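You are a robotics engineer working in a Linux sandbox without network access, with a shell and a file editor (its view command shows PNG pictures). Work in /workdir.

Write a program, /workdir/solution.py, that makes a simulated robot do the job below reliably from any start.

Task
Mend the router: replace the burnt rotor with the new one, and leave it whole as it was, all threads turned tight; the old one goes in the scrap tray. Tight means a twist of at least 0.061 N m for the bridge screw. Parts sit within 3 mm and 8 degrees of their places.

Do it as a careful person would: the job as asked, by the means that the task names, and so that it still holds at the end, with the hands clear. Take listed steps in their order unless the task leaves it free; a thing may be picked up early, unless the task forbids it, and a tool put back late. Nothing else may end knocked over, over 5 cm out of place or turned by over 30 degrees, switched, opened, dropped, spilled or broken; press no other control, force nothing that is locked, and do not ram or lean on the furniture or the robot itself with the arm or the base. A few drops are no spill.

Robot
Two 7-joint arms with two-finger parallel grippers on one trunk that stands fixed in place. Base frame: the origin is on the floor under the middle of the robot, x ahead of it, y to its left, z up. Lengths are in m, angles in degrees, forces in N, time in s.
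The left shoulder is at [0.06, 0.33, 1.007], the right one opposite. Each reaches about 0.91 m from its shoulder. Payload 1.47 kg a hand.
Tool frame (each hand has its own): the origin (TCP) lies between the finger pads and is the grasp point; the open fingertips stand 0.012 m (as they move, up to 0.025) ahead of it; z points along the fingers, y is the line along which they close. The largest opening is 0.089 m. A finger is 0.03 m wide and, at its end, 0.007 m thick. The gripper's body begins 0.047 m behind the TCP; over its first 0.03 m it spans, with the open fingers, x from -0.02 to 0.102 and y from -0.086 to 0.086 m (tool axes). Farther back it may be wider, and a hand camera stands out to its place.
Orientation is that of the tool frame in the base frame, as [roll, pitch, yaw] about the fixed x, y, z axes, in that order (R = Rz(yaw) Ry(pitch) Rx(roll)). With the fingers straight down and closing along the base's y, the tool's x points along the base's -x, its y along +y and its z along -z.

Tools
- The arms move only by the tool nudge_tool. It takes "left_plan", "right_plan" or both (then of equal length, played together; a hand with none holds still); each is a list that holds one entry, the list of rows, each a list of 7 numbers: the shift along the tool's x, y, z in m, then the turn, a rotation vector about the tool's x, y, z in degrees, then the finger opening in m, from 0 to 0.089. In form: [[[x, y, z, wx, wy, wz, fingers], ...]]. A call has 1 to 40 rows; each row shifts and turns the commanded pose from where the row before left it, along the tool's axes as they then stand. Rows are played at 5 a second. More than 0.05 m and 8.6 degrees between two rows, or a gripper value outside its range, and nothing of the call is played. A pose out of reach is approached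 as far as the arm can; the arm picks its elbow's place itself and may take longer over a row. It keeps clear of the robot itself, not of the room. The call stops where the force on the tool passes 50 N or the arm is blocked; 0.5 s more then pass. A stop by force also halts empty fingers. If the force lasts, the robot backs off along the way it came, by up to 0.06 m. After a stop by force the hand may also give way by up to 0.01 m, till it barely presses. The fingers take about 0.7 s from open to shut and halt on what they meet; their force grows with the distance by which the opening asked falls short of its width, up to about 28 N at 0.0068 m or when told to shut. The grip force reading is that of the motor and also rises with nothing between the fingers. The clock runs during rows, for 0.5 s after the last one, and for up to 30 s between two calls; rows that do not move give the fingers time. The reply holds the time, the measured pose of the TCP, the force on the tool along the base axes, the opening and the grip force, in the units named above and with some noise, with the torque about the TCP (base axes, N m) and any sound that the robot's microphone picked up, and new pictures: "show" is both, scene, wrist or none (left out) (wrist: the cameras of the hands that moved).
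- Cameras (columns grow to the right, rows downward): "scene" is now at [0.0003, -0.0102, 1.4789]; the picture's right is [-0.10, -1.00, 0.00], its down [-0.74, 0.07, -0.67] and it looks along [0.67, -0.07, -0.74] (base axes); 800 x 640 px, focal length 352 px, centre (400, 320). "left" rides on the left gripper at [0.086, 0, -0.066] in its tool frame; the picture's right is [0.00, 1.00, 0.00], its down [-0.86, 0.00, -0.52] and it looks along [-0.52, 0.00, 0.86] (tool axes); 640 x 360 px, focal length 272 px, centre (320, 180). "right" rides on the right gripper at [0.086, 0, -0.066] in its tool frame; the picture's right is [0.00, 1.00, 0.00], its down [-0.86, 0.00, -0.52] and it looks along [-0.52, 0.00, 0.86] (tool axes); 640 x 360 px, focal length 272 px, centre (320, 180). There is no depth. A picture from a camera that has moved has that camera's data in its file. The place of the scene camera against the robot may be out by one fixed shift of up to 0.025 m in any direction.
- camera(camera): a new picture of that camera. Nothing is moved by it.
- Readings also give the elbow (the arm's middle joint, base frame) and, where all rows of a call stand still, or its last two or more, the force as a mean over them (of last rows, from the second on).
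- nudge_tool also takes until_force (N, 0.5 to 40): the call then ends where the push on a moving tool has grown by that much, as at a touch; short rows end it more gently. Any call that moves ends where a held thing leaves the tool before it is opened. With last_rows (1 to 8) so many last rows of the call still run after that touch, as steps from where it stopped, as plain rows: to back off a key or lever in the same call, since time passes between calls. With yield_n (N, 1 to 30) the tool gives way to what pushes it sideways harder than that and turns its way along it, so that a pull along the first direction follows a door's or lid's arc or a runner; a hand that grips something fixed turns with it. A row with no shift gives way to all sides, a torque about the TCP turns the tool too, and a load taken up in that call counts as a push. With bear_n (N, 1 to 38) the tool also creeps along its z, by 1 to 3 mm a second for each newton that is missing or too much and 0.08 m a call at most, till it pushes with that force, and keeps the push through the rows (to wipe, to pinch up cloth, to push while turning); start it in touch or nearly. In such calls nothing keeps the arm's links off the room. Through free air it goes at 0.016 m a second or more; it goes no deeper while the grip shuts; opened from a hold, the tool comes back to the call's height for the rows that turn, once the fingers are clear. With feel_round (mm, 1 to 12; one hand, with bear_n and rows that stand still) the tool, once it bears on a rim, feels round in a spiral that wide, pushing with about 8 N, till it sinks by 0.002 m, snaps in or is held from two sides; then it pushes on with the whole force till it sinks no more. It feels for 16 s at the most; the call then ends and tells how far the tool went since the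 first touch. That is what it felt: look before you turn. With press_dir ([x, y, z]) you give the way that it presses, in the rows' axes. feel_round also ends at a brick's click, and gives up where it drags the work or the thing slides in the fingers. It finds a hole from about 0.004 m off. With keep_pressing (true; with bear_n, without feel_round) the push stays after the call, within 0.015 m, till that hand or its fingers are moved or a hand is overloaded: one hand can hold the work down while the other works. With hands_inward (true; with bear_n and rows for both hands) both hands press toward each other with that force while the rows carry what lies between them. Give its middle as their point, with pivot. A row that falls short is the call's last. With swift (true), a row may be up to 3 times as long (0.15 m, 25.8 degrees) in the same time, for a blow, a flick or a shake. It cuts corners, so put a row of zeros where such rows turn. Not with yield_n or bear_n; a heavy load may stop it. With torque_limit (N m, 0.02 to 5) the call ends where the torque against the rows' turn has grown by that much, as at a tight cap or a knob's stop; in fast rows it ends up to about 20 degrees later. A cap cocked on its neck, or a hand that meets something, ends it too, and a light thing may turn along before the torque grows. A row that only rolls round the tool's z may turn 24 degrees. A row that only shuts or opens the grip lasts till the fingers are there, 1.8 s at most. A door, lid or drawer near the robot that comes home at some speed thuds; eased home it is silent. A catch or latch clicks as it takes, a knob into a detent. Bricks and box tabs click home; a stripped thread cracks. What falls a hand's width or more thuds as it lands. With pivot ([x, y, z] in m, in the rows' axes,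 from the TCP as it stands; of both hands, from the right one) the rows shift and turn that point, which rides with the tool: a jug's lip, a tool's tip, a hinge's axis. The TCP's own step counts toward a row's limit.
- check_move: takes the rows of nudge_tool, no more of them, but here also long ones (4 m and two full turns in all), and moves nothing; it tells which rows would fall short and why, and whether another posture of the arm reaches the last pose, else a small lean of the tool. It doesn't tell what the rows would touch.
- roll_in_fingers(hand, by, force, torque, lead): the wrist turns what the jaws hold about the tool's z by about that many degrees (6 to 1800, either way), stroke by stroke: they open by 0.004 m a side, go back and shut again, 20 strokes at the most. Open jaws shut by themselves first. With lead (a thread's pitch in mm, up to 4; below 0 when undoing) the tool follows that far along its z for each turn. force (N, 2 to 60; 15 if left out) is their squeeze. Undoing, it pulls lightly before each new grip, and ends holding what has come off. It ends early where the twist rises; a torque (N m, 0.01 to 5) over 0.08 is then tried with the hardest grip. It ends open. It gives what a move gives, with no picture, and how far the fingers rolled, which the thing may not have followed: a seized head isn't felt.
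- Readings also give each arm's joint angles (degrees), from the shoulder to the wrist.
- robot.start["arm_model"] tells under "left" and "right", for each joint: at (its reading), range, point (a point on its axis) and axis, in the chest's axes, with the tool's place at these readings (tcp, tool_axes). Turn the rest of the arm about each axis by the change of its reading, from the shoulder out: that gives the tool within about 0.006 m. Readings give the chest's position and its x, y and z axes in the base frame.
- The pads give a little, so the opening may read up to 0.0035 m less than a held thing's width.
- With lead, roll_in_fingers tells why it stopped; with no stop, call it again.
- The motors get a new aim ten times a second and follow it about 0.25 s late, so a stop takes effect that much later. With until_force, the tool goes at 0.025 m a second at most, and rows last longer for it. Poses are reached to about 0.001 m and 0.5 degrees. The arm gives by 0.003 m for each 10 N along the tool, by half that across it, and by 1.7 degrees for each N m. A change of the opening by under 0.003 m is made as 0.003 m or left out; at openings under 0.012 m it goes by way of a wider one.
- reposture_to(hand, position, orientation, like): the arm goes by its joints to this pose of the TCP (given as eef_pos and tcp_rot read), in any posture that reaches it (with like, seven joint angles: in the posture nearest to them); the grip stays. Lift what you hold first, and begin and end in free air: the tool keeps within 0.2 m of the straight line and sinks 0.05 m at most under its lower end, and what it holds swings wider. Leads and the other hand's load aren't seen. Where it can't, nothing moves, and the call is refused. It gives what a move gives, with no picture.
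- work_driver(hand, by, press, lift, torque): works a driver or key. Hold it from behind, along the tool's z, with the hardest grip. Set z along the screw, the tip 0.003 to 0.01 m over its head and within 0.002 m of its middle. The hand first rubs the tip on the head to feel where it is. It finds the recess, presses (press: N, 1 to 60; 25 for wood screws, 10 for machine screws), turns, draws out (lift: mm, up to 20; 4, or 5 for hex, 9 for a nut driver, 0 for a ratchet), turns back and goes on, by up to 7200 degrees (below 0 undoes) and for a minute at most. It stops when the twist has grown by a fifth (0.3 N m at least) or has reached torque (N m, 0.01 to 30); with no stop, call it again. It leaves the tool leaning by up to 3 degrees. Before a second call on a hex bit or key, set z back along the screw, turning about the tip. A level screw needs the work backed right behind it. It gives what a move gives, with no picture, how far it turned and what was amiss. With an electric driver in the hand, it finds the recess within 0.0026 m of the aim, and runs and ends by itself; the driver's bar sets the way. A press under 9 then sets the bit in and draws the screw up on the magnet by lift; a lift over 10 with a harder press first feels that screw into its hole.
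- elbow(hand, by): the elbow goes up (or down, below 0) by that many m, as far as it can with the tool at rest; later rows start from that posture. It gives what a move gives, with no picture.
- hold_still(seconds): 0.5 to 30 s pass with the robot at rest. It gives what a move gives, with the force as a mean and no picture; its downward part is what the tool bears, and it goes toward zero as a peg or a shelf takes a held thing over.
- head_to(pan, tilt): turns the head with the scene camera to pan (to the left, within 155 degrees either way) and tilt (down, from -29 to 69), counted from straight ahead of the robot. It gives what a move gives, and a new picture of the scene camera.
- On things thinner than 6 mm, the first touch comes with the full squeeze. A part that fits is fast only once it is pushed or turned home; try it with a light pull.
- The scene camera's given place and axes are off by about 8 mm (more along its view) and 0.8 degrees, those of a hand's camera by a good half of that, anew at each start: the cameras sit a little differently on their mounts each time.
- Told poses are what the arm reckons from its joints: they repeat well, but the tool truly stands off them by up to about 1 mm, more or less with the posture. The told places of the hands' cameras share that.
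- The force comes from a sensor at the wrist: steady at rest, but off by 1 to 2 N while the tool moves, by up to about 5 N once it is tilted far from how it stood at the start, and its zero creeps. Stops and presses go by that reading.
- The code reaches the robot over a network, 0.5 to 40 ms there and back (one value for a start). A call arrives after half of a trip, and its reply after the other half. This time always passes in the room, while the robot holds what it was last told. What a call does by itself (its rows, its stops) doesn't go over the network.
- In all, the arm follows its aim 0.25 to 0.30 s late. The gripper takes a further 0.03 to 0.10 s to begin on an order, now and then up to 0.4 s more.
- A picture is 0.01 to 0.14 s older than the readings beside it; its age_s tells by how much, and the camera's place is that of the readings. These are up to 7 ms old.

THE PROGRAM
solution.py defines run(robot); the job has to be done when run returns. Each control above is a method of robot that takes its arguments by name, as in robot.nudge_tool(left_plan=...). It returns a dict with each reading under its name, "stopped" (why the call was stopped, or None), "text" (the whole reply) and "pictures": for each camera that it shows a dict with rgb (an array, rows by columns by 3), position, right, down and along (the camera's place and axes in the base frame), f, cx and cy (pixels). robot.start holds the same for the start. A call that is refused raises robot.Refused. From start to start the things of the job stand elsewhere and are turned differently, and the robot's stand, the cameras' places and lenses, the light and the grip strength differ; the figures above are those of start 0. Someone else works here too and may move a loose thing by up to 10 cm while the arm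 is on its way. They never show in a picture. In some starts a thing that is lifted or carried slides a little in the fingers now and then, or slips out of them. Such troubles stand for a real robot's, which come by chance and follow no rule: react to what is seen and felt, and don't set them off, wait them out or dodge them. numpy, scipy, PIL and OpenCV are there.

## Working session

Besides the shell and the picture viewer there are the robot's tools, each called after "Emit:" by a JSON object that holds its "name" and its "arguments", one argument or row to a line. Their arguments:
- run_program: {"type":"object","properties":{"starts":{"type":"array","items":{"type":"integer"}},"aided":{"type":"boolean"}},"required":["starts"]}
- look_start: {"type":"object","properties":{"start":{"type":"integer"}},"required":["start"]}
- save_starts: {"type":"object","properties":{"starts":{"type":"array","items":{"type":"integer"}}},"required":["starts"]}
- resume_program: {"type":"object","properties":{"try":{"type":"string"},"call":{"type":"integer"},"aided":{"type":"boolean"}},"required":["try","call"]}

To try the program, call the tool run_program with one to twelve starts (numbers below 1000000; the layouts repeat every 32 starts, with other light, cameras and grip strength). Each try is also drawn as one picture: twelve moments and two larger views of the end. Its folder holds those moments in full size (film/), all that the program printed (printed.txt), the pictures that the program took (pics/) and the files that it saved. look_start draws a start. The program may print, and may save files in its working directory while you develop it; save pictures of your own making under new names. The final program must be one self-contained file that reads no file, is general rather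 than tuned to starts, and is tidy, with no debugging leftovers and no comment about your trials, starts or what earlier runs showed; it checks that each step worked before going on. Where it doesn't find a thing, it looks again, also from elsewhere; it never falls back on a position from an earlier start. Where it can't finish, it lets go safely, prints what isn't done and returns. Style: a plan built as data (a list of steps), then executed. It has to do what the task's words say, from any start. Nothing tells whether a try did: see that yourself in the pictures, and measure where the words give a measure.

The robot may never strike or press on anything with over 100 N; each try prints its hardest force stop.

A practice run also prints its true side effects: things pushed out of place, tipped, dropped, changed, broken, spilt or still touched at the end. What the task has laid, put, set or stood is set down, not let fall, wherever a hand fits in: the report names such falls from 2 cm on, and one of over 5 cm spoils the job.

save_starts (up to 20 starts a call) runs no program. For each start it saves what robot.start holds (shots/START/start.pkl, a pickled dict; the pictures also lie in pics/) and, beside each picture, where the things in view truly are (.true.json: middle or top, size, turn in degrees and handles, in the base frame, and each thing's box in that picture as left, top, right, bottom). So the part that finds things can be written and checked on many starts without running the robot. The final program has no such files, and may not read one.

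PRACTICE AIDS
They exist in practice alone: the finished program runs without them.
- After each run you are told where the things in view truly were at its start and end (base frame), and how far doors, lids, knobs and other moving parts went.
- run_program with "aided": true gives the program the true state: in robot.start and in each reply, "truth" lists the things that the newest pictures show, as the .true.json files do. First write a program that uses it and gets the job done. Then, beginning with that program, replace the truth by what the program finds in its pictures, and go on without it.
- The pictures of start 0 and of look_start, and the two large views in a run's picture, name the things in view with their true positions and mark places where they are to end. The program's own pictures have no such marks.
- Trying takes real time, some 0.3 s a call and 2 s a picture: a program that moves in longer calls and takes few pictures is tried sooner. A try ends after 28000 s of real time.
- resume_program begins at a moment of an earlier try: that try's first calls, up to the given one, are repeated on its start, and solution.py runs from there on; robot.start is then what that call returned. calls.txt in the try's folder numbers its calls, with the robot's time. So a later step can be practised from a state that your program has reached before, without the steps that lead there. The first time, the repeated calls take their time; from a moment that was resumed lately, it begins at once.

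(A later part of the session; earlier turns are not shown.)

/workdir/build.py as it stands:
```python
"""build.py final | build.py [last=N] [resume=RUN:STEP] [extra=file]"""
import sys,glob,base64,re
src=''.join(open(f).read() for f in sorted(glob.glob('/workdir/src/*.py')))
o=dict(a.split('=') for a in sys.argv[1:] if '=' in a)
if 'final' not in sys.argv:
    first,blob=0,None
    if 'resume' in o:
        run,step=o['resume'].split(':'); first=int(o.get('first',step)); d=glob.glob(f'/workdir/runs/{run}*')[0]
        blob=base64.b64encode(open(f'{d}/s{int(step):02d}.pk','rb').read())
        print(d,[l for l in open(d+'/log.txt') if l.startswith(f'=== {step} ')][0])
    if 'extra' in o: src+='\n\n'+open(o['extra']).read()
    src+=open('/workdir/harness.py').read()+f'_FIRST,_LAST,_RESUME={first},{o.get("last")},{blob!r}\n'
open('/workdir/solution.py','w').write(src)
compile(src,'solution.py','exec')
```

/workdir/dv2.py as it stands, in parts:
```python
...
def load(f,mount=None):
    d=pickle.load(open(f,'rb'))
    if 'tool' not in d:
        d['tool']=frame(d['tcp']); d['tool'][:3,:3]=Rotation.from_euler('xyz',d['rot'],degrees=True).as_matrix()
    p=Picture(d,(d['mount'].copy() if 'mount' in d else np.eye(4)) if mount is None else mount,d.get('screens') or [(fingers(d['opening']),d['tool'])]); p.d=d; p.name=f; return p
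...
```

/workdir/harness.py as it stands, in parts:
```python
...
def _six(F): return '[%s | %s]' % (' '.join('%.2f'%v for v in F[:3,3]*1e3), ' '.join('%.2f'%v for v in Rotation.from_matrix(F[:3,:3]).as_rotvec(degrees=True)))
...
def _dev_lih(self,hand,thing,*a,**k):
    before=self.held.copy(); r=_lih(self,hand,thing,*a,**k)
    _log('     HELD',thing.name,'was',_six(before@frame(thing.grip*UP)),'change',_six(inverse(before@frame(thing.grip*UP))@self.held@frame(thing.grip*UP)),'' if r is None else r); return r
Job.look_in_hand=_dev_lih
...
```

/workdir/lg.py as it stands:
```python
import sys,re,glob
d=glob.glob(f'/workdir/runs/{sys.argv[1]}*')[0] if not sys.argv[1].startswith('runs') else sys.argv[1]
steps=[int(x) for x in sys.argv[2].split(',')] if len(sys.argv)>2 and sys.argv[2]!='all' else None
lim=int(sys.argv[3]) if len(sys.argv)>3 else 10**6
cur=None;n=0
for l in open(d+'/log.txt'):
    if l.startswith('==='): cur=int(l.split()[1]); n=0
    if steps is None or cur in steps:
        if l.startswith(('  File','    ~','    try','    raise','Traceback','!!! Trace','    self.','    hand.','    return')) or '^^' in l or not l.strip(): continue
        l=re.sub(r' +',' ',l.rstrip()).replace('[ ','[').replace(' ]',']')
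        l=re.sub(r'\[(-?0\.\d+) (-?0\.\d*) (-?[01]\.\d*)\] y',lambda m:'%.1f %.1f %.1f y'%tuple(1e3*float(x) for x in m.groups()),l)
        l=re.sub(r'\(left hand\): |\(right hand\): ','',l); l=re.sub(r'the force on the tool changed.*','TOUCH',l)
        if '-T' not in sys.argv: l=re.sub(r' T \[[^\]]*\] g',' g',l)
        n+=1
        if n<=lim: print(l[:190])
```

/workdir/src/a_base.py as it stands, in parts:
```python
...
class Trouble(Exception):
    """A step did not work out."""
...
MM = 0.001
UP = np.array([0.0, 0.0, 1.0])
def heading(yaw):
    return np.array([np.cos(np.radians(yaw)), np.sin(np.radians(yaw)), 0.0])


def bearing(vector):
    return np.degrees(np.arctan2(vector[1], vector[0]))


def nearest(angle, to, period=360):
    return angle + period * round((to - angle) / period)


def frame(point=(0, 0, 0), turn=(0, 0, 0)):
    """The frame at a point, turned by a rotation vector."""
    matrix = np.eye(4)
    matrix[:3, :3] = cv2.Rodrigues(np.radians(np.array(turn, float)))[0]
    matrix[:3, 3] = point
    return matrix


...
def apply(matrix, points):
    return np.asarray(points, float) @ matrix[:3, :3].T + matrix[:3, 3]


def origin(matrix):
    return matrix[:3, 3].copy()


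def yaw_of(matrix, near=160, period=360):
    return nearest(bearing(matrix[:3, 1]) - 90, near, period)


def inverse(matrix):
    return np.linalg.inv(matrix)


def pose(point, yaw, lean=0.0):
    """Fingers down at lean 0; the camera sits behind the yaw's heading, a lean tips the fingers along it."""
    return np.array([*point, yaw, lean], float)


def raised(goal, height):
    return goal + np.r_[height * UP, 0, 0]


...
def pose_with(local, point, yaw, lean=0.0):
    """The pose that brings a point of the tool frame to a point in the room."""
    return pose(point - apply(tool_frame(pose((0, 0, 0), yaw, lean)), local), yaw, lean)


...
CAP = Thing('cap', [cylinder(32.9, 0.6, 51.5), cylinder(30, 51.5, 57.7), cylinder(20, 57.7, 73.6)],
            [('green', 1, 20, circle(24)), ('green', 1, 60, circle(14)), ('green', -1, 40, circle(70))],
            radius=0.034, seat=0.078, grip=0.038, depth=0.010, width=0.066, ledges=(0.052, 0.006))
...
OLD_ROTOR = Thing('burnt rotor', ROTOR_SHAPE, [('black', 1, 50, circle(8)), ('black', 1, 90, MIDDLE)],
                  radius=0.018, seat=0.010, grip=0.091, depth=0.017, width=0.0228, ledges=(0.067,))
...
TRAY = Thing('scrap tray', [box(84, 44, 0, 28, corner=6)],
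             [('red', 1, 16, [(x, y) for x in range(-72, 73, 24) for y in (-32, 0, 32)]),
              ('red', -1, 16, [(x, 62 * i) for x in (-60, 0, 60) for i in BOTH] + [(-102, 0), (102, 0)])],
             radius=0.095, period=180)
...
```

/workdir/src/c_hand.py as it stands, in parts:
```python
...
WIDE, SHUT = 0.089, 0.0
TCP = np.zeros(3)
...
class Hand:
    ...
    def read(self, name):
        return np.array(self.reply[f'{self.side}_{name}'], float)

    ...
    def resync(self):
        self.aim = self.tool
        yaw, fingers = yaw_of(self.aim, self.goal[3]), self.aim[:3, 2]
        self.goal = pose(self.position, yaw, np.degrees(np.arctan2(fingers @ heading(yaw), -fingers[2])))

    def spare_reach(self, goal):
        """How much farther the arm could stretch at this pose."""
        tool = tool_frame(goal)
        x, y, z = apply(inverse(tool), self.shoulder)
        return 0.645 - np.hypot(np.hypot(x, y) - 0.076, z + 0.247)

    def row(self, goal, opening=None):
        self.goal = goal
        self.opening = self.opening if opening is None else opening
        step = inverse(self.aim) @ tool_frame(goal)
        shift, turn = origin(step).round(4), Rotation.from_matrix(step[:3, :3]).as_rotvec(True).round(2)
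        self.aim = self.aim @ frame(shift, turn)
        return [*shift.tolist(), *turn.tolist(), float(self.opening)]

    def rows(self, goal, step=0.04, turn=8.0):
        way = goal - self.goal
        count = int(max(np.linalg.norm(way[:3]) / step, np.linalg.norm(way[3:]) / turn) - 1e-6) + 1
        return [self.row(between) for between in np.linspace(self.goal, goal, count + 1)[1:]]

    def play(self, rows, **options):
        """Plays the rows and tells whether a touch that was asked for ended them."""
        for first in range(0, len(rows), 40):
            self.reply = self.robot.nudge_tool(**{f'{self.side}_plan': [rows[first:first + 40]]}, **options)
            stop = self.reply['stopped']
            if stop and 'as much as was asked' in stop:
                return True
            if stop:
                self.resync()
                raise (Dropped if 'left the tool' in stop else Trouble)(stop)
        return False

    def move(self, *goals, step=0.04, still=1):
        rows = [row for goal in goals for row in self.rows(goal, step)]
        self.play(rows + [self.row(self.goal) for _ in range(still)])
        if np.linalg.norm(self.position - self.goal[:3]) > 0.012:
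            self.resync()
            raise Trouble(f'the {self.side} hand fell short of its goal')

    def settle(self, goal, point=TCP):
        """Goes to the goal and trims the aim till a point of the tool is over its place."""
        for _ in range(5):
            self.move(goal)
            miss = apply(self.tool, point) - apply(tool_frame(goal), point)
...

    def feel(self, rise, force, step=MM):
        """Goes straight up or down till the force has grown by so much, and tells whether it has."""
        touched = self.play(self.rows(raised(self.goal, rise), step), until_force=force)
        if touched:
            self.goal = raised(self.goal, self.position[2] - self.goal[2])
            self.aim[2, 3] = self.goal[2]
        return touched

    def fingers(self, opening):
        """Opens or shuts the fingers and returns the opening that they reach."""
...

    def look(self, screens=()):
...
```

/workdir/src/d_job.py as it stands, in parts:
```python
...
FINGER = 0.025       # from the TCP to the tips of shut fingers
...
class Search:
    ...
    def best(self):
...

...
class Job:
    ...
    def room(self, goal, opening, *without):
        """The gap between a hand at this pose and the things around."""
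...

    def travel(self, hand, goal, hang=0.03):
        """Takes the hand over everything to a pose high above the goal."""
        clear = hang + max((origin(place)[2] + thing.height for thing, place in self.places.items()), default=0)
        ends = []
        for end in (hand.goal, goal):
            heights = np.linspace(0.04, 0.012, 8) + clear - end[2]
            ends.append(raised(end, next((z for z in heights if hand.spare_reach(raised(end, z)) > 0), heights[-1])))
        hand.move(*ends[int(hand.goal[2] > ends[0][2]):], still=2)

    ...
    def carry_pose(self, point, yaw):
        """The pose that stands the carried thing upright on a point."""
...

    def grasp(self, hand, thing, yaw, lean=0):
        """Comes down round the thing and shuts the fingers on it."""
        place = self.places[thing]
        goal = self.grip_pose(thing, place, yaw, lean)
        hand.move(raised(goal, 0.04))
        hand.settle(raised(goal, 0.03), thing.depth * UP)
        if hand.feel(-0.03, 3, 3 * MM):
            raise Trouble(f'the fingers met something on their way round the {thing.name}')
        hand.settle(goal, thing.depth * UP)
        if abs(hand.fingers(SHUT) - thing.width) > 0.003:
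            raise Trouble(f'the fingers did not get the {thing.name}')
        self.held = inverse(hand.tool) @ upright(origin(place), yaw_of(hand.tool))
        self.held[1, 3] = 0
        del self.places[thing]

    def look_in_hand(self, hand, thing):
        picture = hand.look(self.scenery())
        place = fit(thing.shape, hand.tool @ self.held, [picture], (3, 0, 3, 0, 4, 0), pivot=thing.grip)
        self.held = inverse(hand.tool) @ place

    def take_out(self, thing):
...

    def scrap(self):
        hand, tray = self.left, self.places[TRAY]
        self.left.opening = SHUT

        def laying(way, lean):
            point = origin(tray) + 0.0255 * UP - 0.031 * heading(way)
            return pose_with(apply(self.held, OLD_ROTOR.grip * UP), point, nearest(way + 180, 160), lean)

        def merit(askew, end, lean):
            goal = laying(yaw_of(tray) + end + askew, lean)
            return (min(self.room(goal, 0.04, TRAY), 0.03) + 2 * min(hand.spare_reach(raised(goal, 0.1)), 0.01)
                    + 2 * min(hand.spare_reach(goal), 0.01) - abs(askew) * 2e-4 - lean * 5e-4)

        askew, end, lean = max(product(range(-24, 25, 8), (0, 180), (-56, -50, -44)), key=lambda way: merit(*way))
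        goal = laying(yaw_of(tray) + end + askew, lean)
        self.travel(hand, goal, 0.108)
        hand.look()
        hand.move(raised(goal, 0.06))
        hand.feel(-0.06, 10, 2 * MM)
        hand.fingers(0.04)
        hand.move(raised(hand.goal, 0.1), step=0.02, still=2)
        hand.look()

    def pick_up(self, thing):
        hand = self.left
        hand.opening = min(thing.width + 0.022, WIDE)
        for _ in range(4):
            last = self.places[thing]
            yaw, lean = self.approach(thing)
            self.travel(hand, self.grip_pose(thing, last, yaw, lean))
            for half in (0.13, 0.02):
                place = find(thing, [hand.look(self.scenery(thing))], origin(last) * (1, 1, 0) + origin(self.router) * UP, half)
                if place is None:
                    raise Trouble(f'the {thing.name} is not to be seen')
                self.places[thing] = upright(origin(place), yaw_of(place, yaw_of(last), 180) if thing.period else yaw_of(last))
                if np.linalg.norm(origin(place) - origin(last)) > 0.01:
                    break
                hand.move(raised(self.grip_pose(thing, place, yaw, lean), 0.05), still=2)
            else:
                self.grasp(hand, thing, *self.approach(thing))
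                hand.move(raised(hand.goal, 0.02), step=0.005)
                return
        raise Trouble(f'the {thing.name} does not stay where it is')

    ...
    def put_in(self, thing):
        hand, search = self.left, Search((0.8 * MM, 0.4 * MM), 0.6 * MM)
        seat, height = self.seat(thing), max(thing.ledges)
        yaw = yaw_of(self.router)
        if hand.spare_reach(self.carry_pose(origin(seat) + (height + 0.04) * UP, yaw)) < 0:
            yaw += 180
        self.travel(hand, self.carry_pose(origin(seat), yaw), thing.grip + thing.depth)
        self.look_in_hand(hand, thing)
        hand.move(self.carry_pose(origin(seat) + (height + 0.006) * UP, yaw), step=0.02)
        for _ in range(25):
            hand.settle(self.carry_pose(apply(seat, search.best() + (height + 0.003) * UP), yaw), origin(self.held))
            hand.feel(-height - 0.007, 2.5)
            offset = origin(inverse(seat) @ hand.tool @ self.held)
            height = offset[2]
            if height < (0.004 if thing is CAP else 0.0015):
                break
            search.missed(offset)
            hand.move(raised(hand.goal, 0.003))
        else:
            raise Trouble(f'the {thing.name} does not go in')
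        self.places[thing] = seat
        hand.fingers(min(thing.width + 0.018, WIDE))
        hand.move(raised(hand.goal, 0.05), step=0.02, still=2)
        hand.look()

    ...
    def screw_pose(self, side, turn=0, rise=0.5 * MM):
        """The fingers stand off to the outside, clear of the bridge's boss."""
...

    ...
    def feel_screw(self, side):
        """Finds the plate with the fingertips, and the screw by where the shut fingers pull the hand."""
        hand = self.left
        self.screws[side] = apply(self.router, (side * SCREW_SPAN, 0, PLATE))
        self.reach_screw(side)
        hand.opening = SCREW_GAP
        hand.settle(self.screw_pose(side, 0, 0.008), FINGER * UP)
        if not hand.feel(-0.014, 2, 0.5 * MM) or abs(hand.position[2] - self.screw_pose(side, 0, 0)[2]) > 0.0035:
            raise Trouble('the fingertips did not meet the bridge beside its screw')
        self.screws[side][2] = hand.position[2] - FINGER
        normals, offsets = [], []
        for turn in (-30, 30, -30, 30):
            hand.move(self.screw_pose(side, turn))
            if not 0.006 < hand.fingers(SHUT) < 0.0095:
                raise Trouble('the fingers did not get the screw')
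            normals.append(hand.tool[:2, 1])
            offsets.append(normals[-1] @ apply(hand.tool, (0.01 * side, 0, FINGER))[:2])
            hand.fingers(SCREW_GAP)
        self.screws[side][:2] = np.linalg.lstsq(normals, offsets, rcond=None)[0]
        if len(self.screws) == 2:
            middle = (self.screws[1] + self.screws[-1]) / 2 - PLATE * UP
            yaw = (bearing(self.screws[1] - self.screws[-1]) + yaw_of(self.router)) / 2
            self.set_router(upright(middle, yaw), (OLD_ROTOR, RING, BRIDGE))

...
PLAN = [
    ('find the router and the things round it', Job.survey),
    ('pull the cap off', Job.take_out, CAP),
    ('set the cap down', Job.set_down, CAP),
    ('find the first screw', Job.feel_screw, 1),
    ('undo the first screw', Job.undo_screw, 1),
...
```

View /workdir/v/a.jpg

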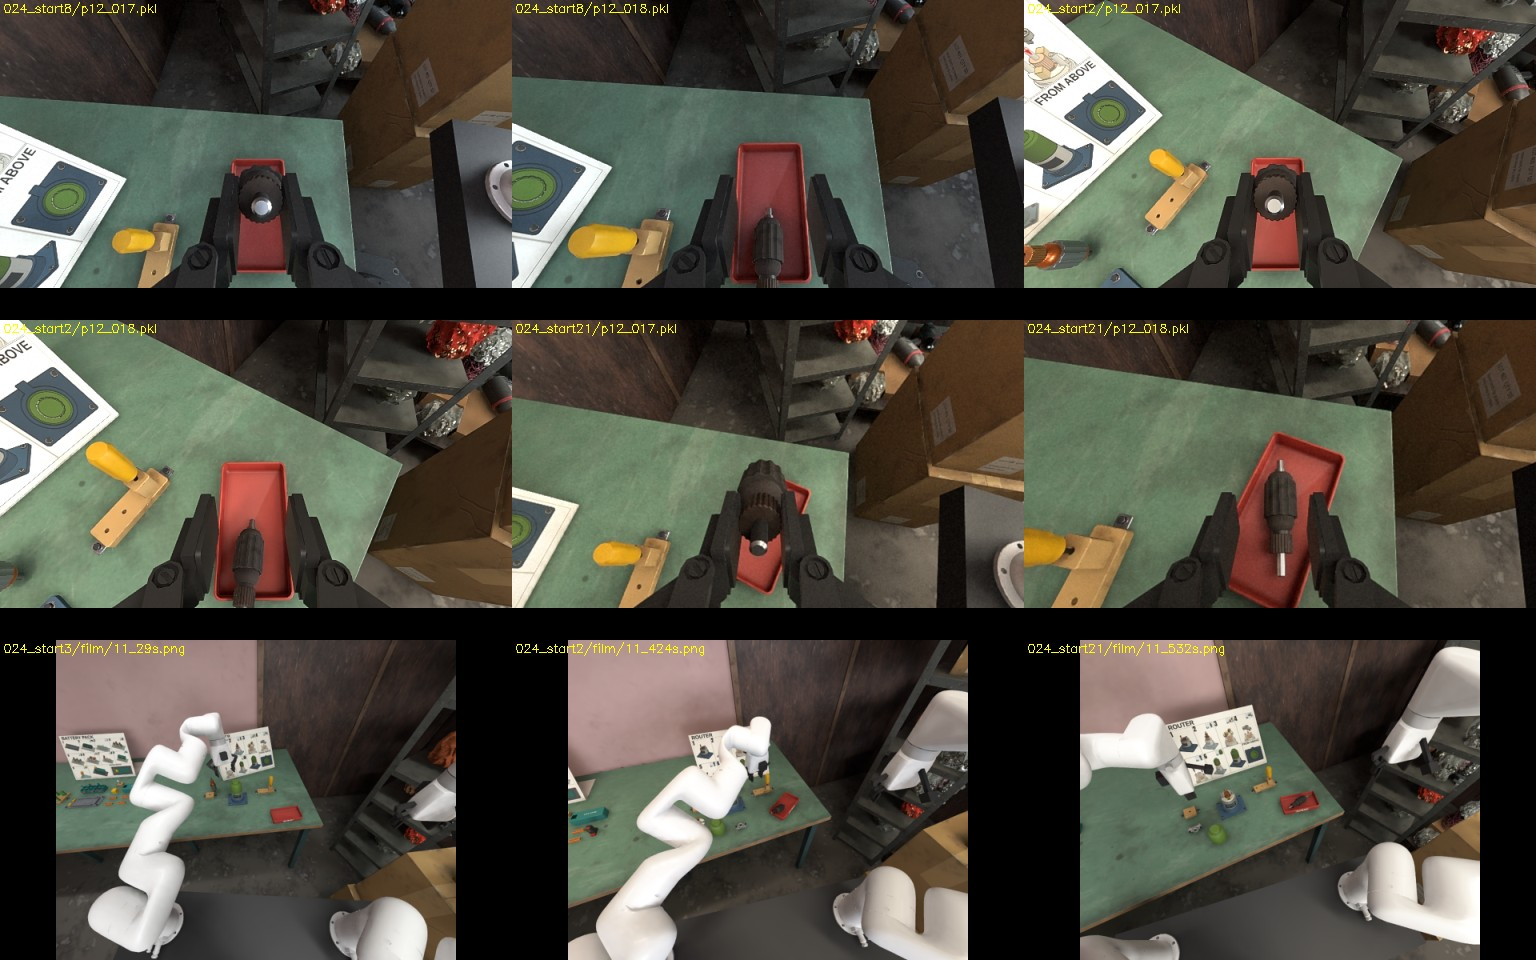

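```bash
cd /workdir && sed -i "s|d=glob.glob(f'/workdir/runs/{sys.argv\[1\]}\*')\[0\]|d=sorted(glob.glob(f'/workdir/runs/{sys.argv[1]}*'))[0]|" lg.py && sed -i "s|d=glob.glob(f'/workdir/runs/{run}\*')\[0\]|d=sorted(glob.glob(f'/workdir/runs/{run}*'))[0]|" build.py && python lg.py 024_start2 12,13; python - <<'E'
import pickle
d=pickle.load(open('/workdir/shots/0/start.pkl','rb'))
for k,v in d['arm_model']['left'].items(): print(k,v)
E
cat > x1.py <<'E'
def _x(job):
    h=job.left
    def say(t): print(t,h.position,h.goal[3:],h.read('joint angles'),h.read('elbow'),'spare %.3f'%h.spare_reach(h.goal))
    say('start')
    goal=pose((0.698,0.144,0.96),99)
    keep=h.goal,h.aim
    r=h.robot.check_move(left_plan=[h.rows(goal)]); print({k:v for k,v in r.items()}); h.goal,h.aim=keep
    for g in np.linspace(h.goal,goal,9)[1:]:
        h.play(h.rows(g)); say('%.3f'%np.linalg.norm(h.position-g[:3]))
    for i in range(2): h.play(h.rows(g)); say('')
PLAN[1:]=[('x',_x)]
E
python build.py extra=x1.py
```

```text
=== 12 lay the burnt rotor in the tray (call 142, t 411)
 143 414.0 travel.move l n12 555.6 -198.8 1009.7 y133 l-56 e [-0.1 -0. -1.] F [0.1 -0.3 -2.8] g 0.0229
 T burnt rotor [(0.574, -0.219, 0.972, -47.0, 20)]
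 T burnt rotor [(0.574, -0.219, 0.973, -47.0, 20)]
 picture p12_017.pkl
 145 415.8 scrap.move l n6 555.5 -198.9 838.2 y133 l-56 e [-0.2 -0.1 2.2] F [-0.1 -0.3 1.1] g 0.0229
 T burnt rotor [(0.574, -0.219, 0.802, -47.0, 19)]
 146 417.5 scrap.feel l n30 555.1 -198.9 837.5 y133 l-56 e [-0.6 -0.1 61.5] F [-0.5 -0.6 -0.4] g 0.0229 6 TOUCH
 T burnt rotor [(0.574, -0.219, 0.801, -47.0, 21)]
 147 419.1 scrap.fingers l n4 555.1 -199.0 837.7 y133 l-56 e [-0.6 -0.2 0.2] F [-0.3 -0.8 0.6] g 0.0396
 T burnt rotor [(0.555, -0.188, 0.77, 0.0, 72)]
 T scrap tray [(0.584, -0.23, 0.754, -47.0, 0)]
 148 421.0 scrap.move l n7 555.4 -199.1 937.9 y133 l-56 e [-0.3 -0.3 0.4] F [0.1 -0.6 0.6] g 0.0396
 picture p12_018.pkl
=== 13 pick up the new rotor (call 149, t 421)
 150 424.0 travel.move l n24 652.1 -92.5 935.3 y279 l36 e [-104. -114.5 2.6] F [-0.5 -1.1 0.3] g 0.0444
<run_path>.Trouble: the left hand fell short of its goal
at [52.89, -17.85, -14.64, 117.26, -4.51, 80.09, -140.3]
range [[-175.0, 175.0], [-116.0, 118.0], [-175.0, 175.0], [-3.0, 181.0], [-175.0, 175.0], [-95.0, 178.0], [-175.0, 175.0]]
point [[0.06, 0.33, 0.0], [0.06, 0.33, 0.0], [0.0058, 0.4016, 0.2789], [0.0456, 0.3711, 0.2945], [0.3193, 0.1517, 0.3115], [0.3193, 0.1517, 0.3115], [0.3777, 0.1032, 0.2145]]
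axis [[0.0, 0.0, -1.0], [0.7975, 0.6033, 0.0], [0.1849, -0.2444, -0.9519], [0.6265, 0.7756, -0.0775], [-0.7578, 0.6293, 0.1724], [0.6389, 0.7693, 0.0], [0.0003, -0.0002, 1.0]]
slides [False, False, False, False, False, False, False]
tcp [0.3776, 0.1032, 0.0647]
tool_axes [[-1.0, 0.0001, 0.0003], [0.0001, 1.0, 0.0002], [-0.0003, 0.0002, -1.0]]
```

Emit:
{"name": "run_program", "arguments": {
  "starts": [3],
  "aided": true
}}

```text
start 3: the program ran to its end; ended at 38 s after 24 calls; force stops 0; side effects: none; picture: runs/025_start3/film.png
truly, at the start (base frame, m): new rotor middle [0.762, 0.309, 0.8], turned -72.0 degrees; router cap middle [0.699, 0.144, 0.856], turned -81.0 degrees; scrap tray inside top [0.576, -0.153, 0.744], turned -77.0 degrees
truly, at the end (base frame, m): new rotor middle [0.762, 0.309, 0.8], turned -72.0 degrees; router cap middle [0.699, 0.144, 0.856], turned -81.0 degrees; scrap tray inside top [0.576, -0.153, 0.744], turned -77.0 degrees; hex screwdriver middle [0.782, -0.066, 0.808], turned -81.0 degrees; leaflet middle [1.055, 0.124, 0.873], turned -64.0 degrees; scrap tray middle [0.576, -0.153, 0.754], turned -77.0 degrees; large carton middle [0.161, -0.714, 0.768], turned -81.0 degrees
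 stretched; short by 0.004 m and 8.0 degrees; another posture of the arm reaches the last pose)', 'left hand would fall short': 'row 11 (row 11: the arm is stretched; short by 0.004 m and 8.0 degrees; another posture of the arm reaches the last pose)', 'truth': [{'name': 'new rotor', 'centre': [0.762, 0.309, 0.8], 'size': [0.035, 0.035, 0.12], 'yaw': -72.0, 'tilt': 0, 'foot_top_z': [0.74, 0.86]}, {'name': 'router cap', 'centre': [0.699, 0.144, 0.856], 'size': [0.066, 0.066, 0.076], 'yaw': -81.0, 'tilt': 0, 'foot_top_z': [0.818, 0.894]}, {'name': 'scrap tray inside', 'top': [0.576, -0.153, 0.744], 'size': [0.16, 0.08], 'yaw': -77.0}, {'name': 'hex screwdriver', 'centre': [0.782, -0.066, 0.808], 'size': [0.026, 0.026, 0.108], 'yaw': -81.0, 'tilt': 0, 'foot_top_z': [0.754, 0.862]}, {'name': 'leaflet', 'centre': [1.055, 0.124, 0.873], 'size': [0.42, 0.193, 0.265], 'yaw': -64.0, 'tilt': 0, 'foot_top_z': [0.74, 1.005]}, {'name': 'large carton', 'centre': [0.161, -0.714, 0.768], 'size': [0.386, 0.27, 0.396], 'yaw': -81.0, 'tilt': 0, 'foot_top_z': [0.57, 0.966]}, {'name': 'scrap tray', 'centre': [0.576, -0.153, 0.754], 'size': [0.17, 0.09, 0.028], 'yaw': -77.0, 'tilt': 0, 'foot_top_z': [0.74, 0.768]}], 'pictures': {}}
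0.001 [0.6979 0.2091 0.9524] [256.4438  17.5   ] [ 30.3  49.5 -49.7  60.4  51.6  91.3  64. ] [0.292  0.2409 1.172 ] spare 0.036
0.001 [0.6969 0.2    0.9526] [233.9518  15.    ] [ 23.8  55.5 -44.8  44.3  46.7  99.9  49.2] [0.3151 0.2581 1.1419] spare 0.010
0.001 [0.6973 0.191  0.9535] [211.4598  12.5   ] [ 15.5  65.1 -39.1  20.3  42.8 108.8  36.1] [0.341 0.286 1.093] spare -0.004
0.006 [0.6954 0.1861 0.9541] [188.9679  10.    ] [ 16.5  64.4 -34.9  20.7  36.2 108.   26.1] [0.3398 0.2779 1.0951] spare -0.008
0.006 [0.6974 0.1778 0.9546] [166.4759   7.5   ] [ 19.2  60.2 -26.6  27.8  24.4 102.9   5. ] [0.33   0.2612 1.112 ] spare -0.002
0.006 [0.6994 0.1685 0.9563] [143.9839   5.    ] [ 22.2  53.3 -21.2  39.9  16.1  94.4 -16.2] [0.3121 0.2479 1.143 ] spare 0.008
0.007 [0.7018 0.1594 0.9584] [121.492   2.5  ] [ 23.4  48.5 -18.2  48.2  12.9  87.6 -37.3] [0.298  0.2448 1.1641] spare 0.018
0.009 [0.7033 0.1507 0.96  ] [99.  0.] [ 22.3  45.5 -13.9  52.8  10.7  83.2 -58.6] [0.2909 0.2491 1.1759] spare 0.023
 [0.703  0.1507 0.9594] [99.  0.] [ 22.4  45.6 -14.   52.9  10.7  83.2 -58.5] [0.2909 0.2491 1.1759] spare 0.023
 [0.7031 0.1507 0.9594] [99.  0.] [ 22.4  45.6 -14.   52.9  10.7  83.2 -58.5] [0.2909 0.2491 1.1759] spare 0.023
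end: t 37.7 calls 24 pictures 6
```

```bash
cd /workdir && python - <<'E'
s=open('src/c_hand.py').read()
a=s.index("    def rows(self"); b=s.index("    def play(self")
s=s[:a]+'''    def rows(self, goal, step=0.04):
        """Rows along the straight way to the goal, drawn in toward the shoulder where it leaves the reach."""
        way = goal - self.goal
        count = int(np.linalg.norm(way[:3]) / step + np.linalg.norm(way[3:]) / 8.3 - 1e-6) + 1
        poses = np.linspace(self.goal, goal, count + 1)[1:]
        for between in poses[:-1]:
            while self.spare_reach(between) < min(self.spare_reach(self.goal), self.spare_reach(goal), 0.01) - MM:
                between[:3] += MM * heading(bearing(self.shoulder - between[:3]))
        return [self.row(between) for between in poses]

'''+s[b:]
a=s.index("    def move(self"); b=s.index("    def feel(self")
s=s[:a]+'''    def move(self, *goals, step=0.04, still=1):
        for _ in range(2):
            rows = [row for goal in goals for row in self.rows(goal, step)]
            self.play(rows + [self.row(self.goal) for _ in range(still)])
            if np.linalg.norm(apply(self.tool - self.aim, [TCP, 0.1 * UP, (0.1, 0, 0)]), axis=1).max() < 0.004:
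                return
            self.resync()
            goals = goals[-1:]
        raise Trouble(f'the {self.side} hand fell short of its goal')

'''+s[b:]
open('src/c_hand.py','w').write(s)

s=open('src/d_job.py').read()
s=s.replace("hang=0.03)","hang=0.04)")
s=s.replace("""        hand.move(raised(goal, 0.04))
        hand.settle(raised(goal, 0.03), thing.depth * UP)
""","""        hand.move(raised(goal, 0.03))
""").replace("""        hand.settle(goal, thing.depth * UP)
""","").replace("hand.settle(self.screw_pose(side, 0, 0.008), FINGER * UP)","hand.move(self.screw_pose(side, 0, 0.008))")
s=s.replace("""        del self.places[thing]
""","""        del self.places[thing]
        self.look_in_hand(hand, thing)
""")
s=s.replace("""        self.held = inverse(hand.tool) @ place
""","""        change = inverse(hand.tool @ self.held @ frame(thing.grip * UP)) @ place @ frame(thing.grip * UP)
        if np.linalg.norm(origin(change)) > 0.0028 or abs(change[0, 2]) > 0.05:
            self.held = inverse(hand.tool) @ place
        return change
""")
s=s.replace("""        hand.move(self.carry_pose(origin(seat) + (height + 0.006) * UP, yaw), step=0.02)
""","""        hand.move(self.carry_pose(origin(seat) + (height + 0.01) * UP, yaw), step=0.02, still=2)
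        self.look_in_hand(hand, thing)
""").replace("hand.settle(self.carry_pose(apply(seat, search.best() + (height + 0.003) * UP), yaw), origin(self.held))","hand.move(self.carry_pose(apply(seat, search.best() + (height + 0.003) * UP), yaw))")
s=s.replace("(0.004 if thing is CAP else 0.0015)","(0.004 if thing is CAP else 0.003)")
a=s.index("    def scrap(self"); b=s.index("    def pick_up(self")
s=s[:a]+'''    def scrap(self):
        """Stands the rotor's foot in the tray and lowers its head, letting it swivel between the pads."""
        hand, tray, length = self.left, self.places[TRAY], OLD_ROTOR.grip
        grip, floor = apply(self.held, length * UP), origin(tray) + 0.008 * UP

        def laying(way, lean, tilt, foot=0.055):
            point = floor + (foot - length * np.sin(tilt)) * heading(way) + length * np.cos(tilt) * UP
            return pose_with(grip, point, nearest(way + 180, 160), -lean)

        def merit(askew, end, lean):
            first, last = (laying(yaw_of(tray) + end + askew, lean, np.radians(tilt)) for tilt in (min(lean, 40), 80))
            reach = min(hand.spare_reach(goal) for goal in (raised(first, 0.04), last))
            return min(self.room(last, 0.032, TRAY), 0.03) + 3 * min(reach, 0.01) - abs(askew) * 4e-4 - lean * 1e-4

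        askew, end, lean = max(product(range(-18, 19, 6), (0, 180), range(0, 57, 14)), key=lambda way: merit(*way))
        way = yaw_of(tray) + end + askew
        first = laying(way, lean, np.radians(min(lean, 40)))
        self.travel(hand, first, 0.108)
        hand.look()
        hand.move(raised(first, 0.03))
        if not hand.feel(-0.04, 3):
            raise Trouble('the burnt rotor did not meet the floor of the tray')
        point = apply(hand.tool, grip) - floor
        tilt = np.arccos(min((point[2] + 0.003) / length, 1))
        foot = point @ heading(way) + length * np.sin(tilt)
        rows = [hand.row(laying(way, lean, angle, np.interp(angle, (0.85, 1.4), (foot, 0.055))))
                for angle in np.linspace(tilt, 1.4, 36)]
        hand.play(rows, until_force=12)
        hand.resync()
        hand.fingers(0.031)
        hand.move(raised(hand.goal, 0.08), step=0.02, still=2)
        hand.look()

'''+s[b:]
s=s.replace("""        hand.move(*ends[int""","""        while hand.spare_reach(ends[1]) < 0 and hang > 0.1:
            ends[1][:3] += MM * heading(bearing(hand.shoulder - ends[1][:3]))
        hand.move(*ends[int""")
s=s.replace("""        self.left.opening = SHUT
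""","")
open('src/d_job.py','w').write(s)
s=open('harness.py').read()
s=s.replace("""'change',_six(inverse(before@frame(thing.grip*UP))@self.held@frame(thing.grip*UP)),'' if r is None else r); return r""","""'change',_six(r),'' if np.allclose(before,self.held) else 'TAKEN'); return r""")
open('harness.py','w').write(s)
E
python build.py
```

```text
(no output)
```

Emit:
{"name": "run_program", "arguments": {
  "starts": [8,2,21,3,0,1,9,11],
  "aided": true
}}

```text
start 8: the program ran to its end; ended at 523 s after 205 calls; force stops 0; side effects: none; picture: runs/026_start8/film.png
truly, at the start (base frame, m): new rotor middle [0.658, 0.302, 0.8], turned 69.0 degrees; router cap middle [0.549, 0.094, 0.856], turned -81.0 degrees; scrap tray inside top [0.499, -0.195, 0.744], turned -76.0 degrees; hex screwdriver middle [0.632, -0.116, 0.808], turned -81.0 degrees; scrap tray middle [0.499, -0.195, 0.754], turned -76.0 degrees
truly, at the end (base frame, m): new rotor middle [0.548, 0.094, 0.81], turned 68.0 degrees; brush ring middle [0.549, 0.094, 0.835], turned -81.0 degrees; bearing bridge middle [0.463, 0.261, 0.751], turned -83.0 degrees; bridge screw middle [0.461, 0.285, 0.75], turned -159.0 degrees; bridge screw middle [0.465, 0.238, 0.751], turned 155.0 degrees; router cap middle [0.413, 0.162, 0.778], turned -81.0 degrees; burnt rotor middle [0.499, -0.191, 0.761], turned -166.0 degrees; scrap tray inside top [0.499, -0.195, 0.744], turned -76.0 degrees; hex screwdriver middle [0.632, -0.116, 0.808], turned -81.0 degrees
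  miss [-0.2 -0.7 23.6]
  miss [-0.6 -0.5 26.2]
  miss [-0.9 -0.4 26.2]
  miss [-0.7 -0.6 26.7]
  miss [-0.6 -0.6 26.9]
!!! step 18 put the bridge on t 523.1 Dropped('stopped in row 5 (left hand): the held thing left the tool; the commanded pose is now the measured one')
Could not put the bridge on: stopped in row 5 (left hand): the held thing left the tool; the commanded pose is now the measured one.
end: t 523.1 calls 205 pictures 37

start 2: the program ran to its end; ended at 549 s after 231 calls; force stops 0; side effects: rt armature is still touched; picture: runs/026_start2/film.png
truly, at the start (base frame, m): new rotor middle [0.758, 0.012, 0.8], turned -115.0 degrees; router cap middle [0.649, 0.044, 0.856], turned -81.0 degrees; scrap tray inside top [0.586, -0.231, 0.744], turned -47.0 degrees; scrap tray middle [0.586, -0.231, 0.754], turned -47.0 degrees
truly, at the end (base frame, m): new rotor middle [0.649, 0.043, 0.823], turned -115.0 degrees; brush ring middle [0.569, 0.215, 0.751], turned -81.0 degrees; bearing bridge middle [0.504, 0.016, 0.751], turned -81.0 degrees; bridge screw middle [0.5, 0.039, 0.75], turned 161.0 degrees; bridge screw middle [0.507, -0.006, 0.75], turned 150.0 degrees; router cap middle [0.505, 0.124, 0.778], turned -81.0 degrees; burnt rotor middle [0.58, -0.23, 0.761], turned -138.0 degrees; scrap tray inside top [0.586, -0.231, 0.744], turned -47.0 degrees; hex screwdriver middle [0.732, -0.166, 0.808], turned -81.0 degrees; leaflet middle [0.949, 0.01, 0.873], turned -82.0 degrees; scrap tray middle [0.586, -0.231, 0.754], turned -47.0 degrees
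  miss [ 0.8  0.7 43.3]
  miss [ 0.8 -0.1 32.7]
  miss [ 1.2 -0.2 35.3]
  miss [ 1.1 -0.1 38.3]
  miss [ 0.8 -0.1 40.2]
  miss [ 0.8 -0.2 42.1]
  miss [ 0.5 -0.3 43.4]
  miss [ 0.5  0.1 45.2]
  miss [ 0.4  0.7 46.3]
  miss [ 0.5 -0.1 46.2]
  miss [ 0.3 -0.4 45.6]
  miss [ 0.1 -0.4 47.1]
  miss [-0.1 -0.3 48.3]
  miss [-0.6 -0.5 50.5]
  miss [-0.9 -0.3 52.2]
  miss [-0.2  0.8 51.2]
  miss [-0.5  0.3 51.7]
  miss [-0.8 -0.2 53.4]
  miss [-1.3  0.1 56. ]
  miss [ 1.5  0.1 10.7]
  miss [ 1.5 -0.1 12.8]
  miss [ 1.7 -0.3 11.8]
  miss [ 1.9  0.1 11.9]
  miss [ 1.9 -0.2 11.6]
  miss [ 2.   0.  11.5]
!!! step 14 put the new rotor in t 548.8 Trouble('the new rotor does not go in')
Could not put the new rotor in: the new rotor does not go in.
end: t 548.8 calls 231 pictures 27

start 21: the program ran to its end; ended at 393 s after 128 calls; force stops 0; side effects: rt burnt is still touched; picture: runs/026_start21/film.png
truly, at the start (base frame, m): new rotor middle [0.509, -0.047, 0.8], turned 51.0 degrees; router cap middle [0.549, 0.044, 0.856], turned -81.0 degrees; scrap tray inside top [0.478, -0.267, 0.744], turned -95.0 degrees; scrap tray middle [0.478, -0.267, 0.754], turned -95.0 degrees; hex screwdriver middle [0.632, -0.166, 0.808], turned -81.0 degrees
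truly, at the end (base frame, m): new rotor middle [0.509, -0.047, 0.8], turned 51.0 degrees; brush ring middle [0.369, 0.016, 0.751], turned -81.0 degrees; bearing bridge middle [0.469, 0.204, 0.751], turned -81.0 degrees; router cap middle [0.408, 0.116, 0.778], turned -81.0 degrees; burnt rotor middle [0.548, 0.045, 0.817], turned -81.0 degrees; scrap tray inside top [0.478, -0.267, 0.744], turned -95.0 degrees; hex screwdriver middle [0.632, -0.166, 0.808], turned -81.0 degrees; leaflet middle [0.861, 0.03, 0.873], turned -80.0 degrees; scrap tray middle [0.478, -0.267, 0.754], turned -95.0 degrees
!!! step 11 draw the burnt rotor out t 393.0 Trouble('the burnt rotor does not come off')
Could not draw the burnt rotor out: the burnt rotor does not come off.
end: t 393.0 calls 128 pictures 19

start 3: the program ran to its end; ended at 898 s after 313 calls; force stops 0; side effects: none; picture: runs/026_start3/film.png
truly, at the start (base frame, m): new rotor middle [0.762, 0.309, 0.8], turned -72.0 degrees; router cap middle [0.699, 0.144, 0.856], turned -81.0 degrees; scrap tray inside top [0.576, -0.153, 0.744], turned -77.0 degrees
truly, at the end (base frame, m): router cap middle [0.699, 0.144, 0.856], turned -81.0 degrees; burnt rotor middle [0.568, -0.14, 0.762], turned -168.0 degrees; scrap tray inside top [0.576, -0.153, 0.744], turned -77.0 degrees; large carton middle [0.161, -0.714, 0.768], turned -81.0 degrees
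  miss [ 1.  -0.3 72.5]
  miss [-0.2 -0.5 72.7]
  miss [-0.3  0.2 72.8]
  miss [ 0.4  0.1 72.5]
  miss [-0.9 -0.1 72.8]
  miss [ 0.5  0.4 72.9]
  miss [ 0.7  0.2 72.9]
  miss [-1.9  0.6 73.2]
  miss [ 1.1 -0.1 41.6]
  miss [ 0.9  0.2 42.5]
  miss [ 0.2  0.1 44.4]
  miss [-0.4  0.5 43.3]
  miss [-0.5  0.5 45.8]
  miss [-1.1  0.6 48.2]
  miss [-0.9 -0.1 41.3]
end: t 898.3 calls 313 pictures 47

start 0: the program ran to its end; ended at 939 s after 366 calls; force stops 0; side effects: rt dome is still touched; picture: runs/026_start0/film.png
truly, at the start (base frame, m): new rotor middle [0.631, 0.18, 0.8], turned 177.0 degrees; router cap middle [0.649, -0.006, 0.856], turned -81.0 degrees; scrap tray inside top [0.553, -0.302, 0.744], turned -63.0 degrees; scrap tray middle [0.553, -0.302, 0.754], turned -63.0 degrees
truly, at the end (base frame, m): brush ring middle [0.649, -0.006, 0.835], turned -81.0 degrees; bearing bridge middle [0.648, -0.006, 0.858], turned -81.0 degrees; bridge screw middle [0.652, -0.029, 0.854], turned 130.0 degrees; router cap middle [0.649, -0.008, 0.864], turned -81.0 degrees; burnt rotor middle [0.552, -0.297, 0.762], turned 28.0 degrees; scrap tray inside top [0.553, -0.302, 0.744], turned -63.0 degrees; hex screwdriver middle [0.732, -0.216, 0.808], turned -81.0 degrees; leaflet middle [0.927, 0.133, 0.873], turned -66.0 degrees; scrap tray middle [0.553, -0.302, 0.754], turned -63.0 degrees
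  miss [-0.5  0.3 22.9]
  miss [-0.5 -0.5 22.6]
  miss [-0.6 -0.  24.5]
  miss [ 1.4 -0.9 28.1]
  miss [-0.4  0.4 23.6]
  miss [-0.3 -0.3 13.1]
  miss [-0.4 -0.3 11.1]
  miss [-0.3 -0.6 11.2]
  miss [-0.5  0.1  9.4]
  miss [-0.4  0.1  8.1]
  miss [-0.4  0.3  7.8]
  miss [-0.4  0.5  6.9]
  miss [ 0.7 -0.1  4.5]
  miss [ 0.5 -0.1  5.1]
  miss [ 0.8 -0.   4.7]
  miss [0.7 0.1 5. ]
  miss [ 0.5 -0.1  4.9]
  miss [ 0.2 -0.   5.4]
  miss [0.5 0.1 5.1]
  miss [ 0.  -0.3  5.2]
  miss [ 0.4 -0.   4.9]
  miss [ 0.1 -0.4  5.1]
  miss [ 0.3 -0.1  5.1]
  miss [ 0.1 -0.3  5.3]
  miss [-0.2 -0.   5.6]
  miss [-0.2 -0.2  5.6]
  miss [-0.4 -0.   5.6]
  miss [-0.3 -0.6  5.7]
  miss [-0.4 -0.8  6. ]
  miss [-0.3 -0.7  8. ]
  miss [-0.4 -0.4 10.5]
  miss [-0.3 -0.8 12.9]
  miss [-0.5  0.6 11. ]
  miss [-0.3 -0.7 13. ]
  miss [-0.4  0.2  9.6]
  miss [-0.6 -0.2  6.1]
  miss [-0.4 -0.4  5.9]
!!! step 22 put the cap on t 939.0 Trouble('the cap does not go in')
Could not put the cap on: the cap does not go in.
end: t 939.0 calls 366 pictures 45

start 1: the program ran to its end; ended at 14 s after 7 calls; force stops 0; side effects: none; picture: runs/026_start1/film.png
truly, at the start (base frame, m): new rotor middle [0.499, 0.035, 0.8], turned 152.0 degrees; router cap middle [0.599, 0.044, 0.856], turned -81.0 degrees; scrap tray inside top [0.529, -0.123, 0.744], turned -73.0 degrees; scrap tray middle [0.529, -0.123, 0.754], turned -73.0 degrees; hex screwdriver middle [0.682, -0.166, 0.808], turned -81.0 degrees
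truly, at the end (base frame, m): new rotor middle [0.499, 0.035, 0.8], turned 152.0 degrees; router cap middle [0.599, 0.044, 0.856], turned -81.0 degrees; scrap tray inside top [0.529, -0.123, 0.744], turned -73.0 degrees; scrap tray middle [0.529, -0.123, 0.754], turned -73.0 degrees; hex screwdriver middle [0.682, -0.166, 0.808], turned -81.0 degrees; leaflet middle [0.905, 0.131, 0.873], turned -61.0 degrees
!!! step 0 find the router and the things round it t 14.1 Trouble('the left hand fell short of its goal')
Could not find the router and the things round it: the left hand fell short of its goal.
end: t 14.1 calls 7 pictures 2

start 9: the program ran to its end; ended at 805 s after 262 calls; force stops 0; side effects: none; picture: runs/026_start9/film.png
truly, at the start (base frame, m): new rotor middle [0.574, 0.037, 0.8], turned -125.0 degrees; router cap middle [0.649, 0.044, 0.856], turned -81.0 degrees; scrap tray inside top [0.592, -0.279, 0.744], turned -53.0 degrees
truly, at the end (base frame, m): new rotor middle [0.649, 0.044, 0.81], turned 145.0 degrees; brush ring middle [0.649, 0.045, 0.835], turned -81.0 degrees; bearing bridge middle [0.649, 0.045, 0.858], turned -81.0 degrees; bridge screw middle [0.645, 0.067, 0.854], turned 82.0 degrees; router cap middle [0.492, 0.116, 0.778], turned -81.0 degrees; burnt rotor middle [0.588, -0.277, 0.761], turned -143.0 degrees; scrap tray inside top [0.592, -0.279, 0.744], turned -53.0 degrees; hex screwdriver middle [0.732, -0.165, 0.808], turned -81.0 degrees; scrap tray middle [0.592, -0.279, 0.754], turned -53.0 degrees
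  miss [-1.   0.3 27.6]
  miss [ 0.4  0.4 28.4]
  miss [ 0.4 -0.3 28.3]
  miss [ 0.2  0.  28.4]
  miss [-0.1 -0.3 28.1]
  miss [ 1.2 -0.  28.3]
!!! step 21 pick up the cap t 805.1 Trouble('the cap is not to be seen')
Could not pick up the cap: the cap is not to be seen.
end: t 805.1 calls 262 pictures 42

start 11: the program ran to its end; ended at 14 s after 7 calls; force stops 0; side effects: none; picture: runs/026_start11/film.png
truly, at the start (base frame, m): new rotor middle [0.555, -0.053, 0.8], turned 173.0 degrees; router cap middle [0.649, -0.006, 0.856], turned -81.0 degrees; scrap tray inside top [0.622, -0.332, 0.744], turned -90.0 degrees
truly, at the end (base frame, m): new rotor middle [0.555, -0.053, 0.8], turned 173.0 degrees; router cap middle [0.649, -0.006, 0.856], turned -81.0 degrees; scrap tray inside top [0.622, -0.332, 0.744], turned -90.0 degrees; hex screwdriver middle [0.732, -0.215, 0.808], turned -81.0 degrees; leaflet middle [0.988, -0.059, 0.873], turned -94.0 degrees; scrap tray middle [0.622, -0.332, 0.754], turned -90.0 degrees
!!! step 0 find the router and the things round it t 13.8 Trouble('the left hand fell short of its goal')
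Could not find the router and the things round it: the left hand fell short of its goal.
end: t 13.8 calls 7 pictures 2
```

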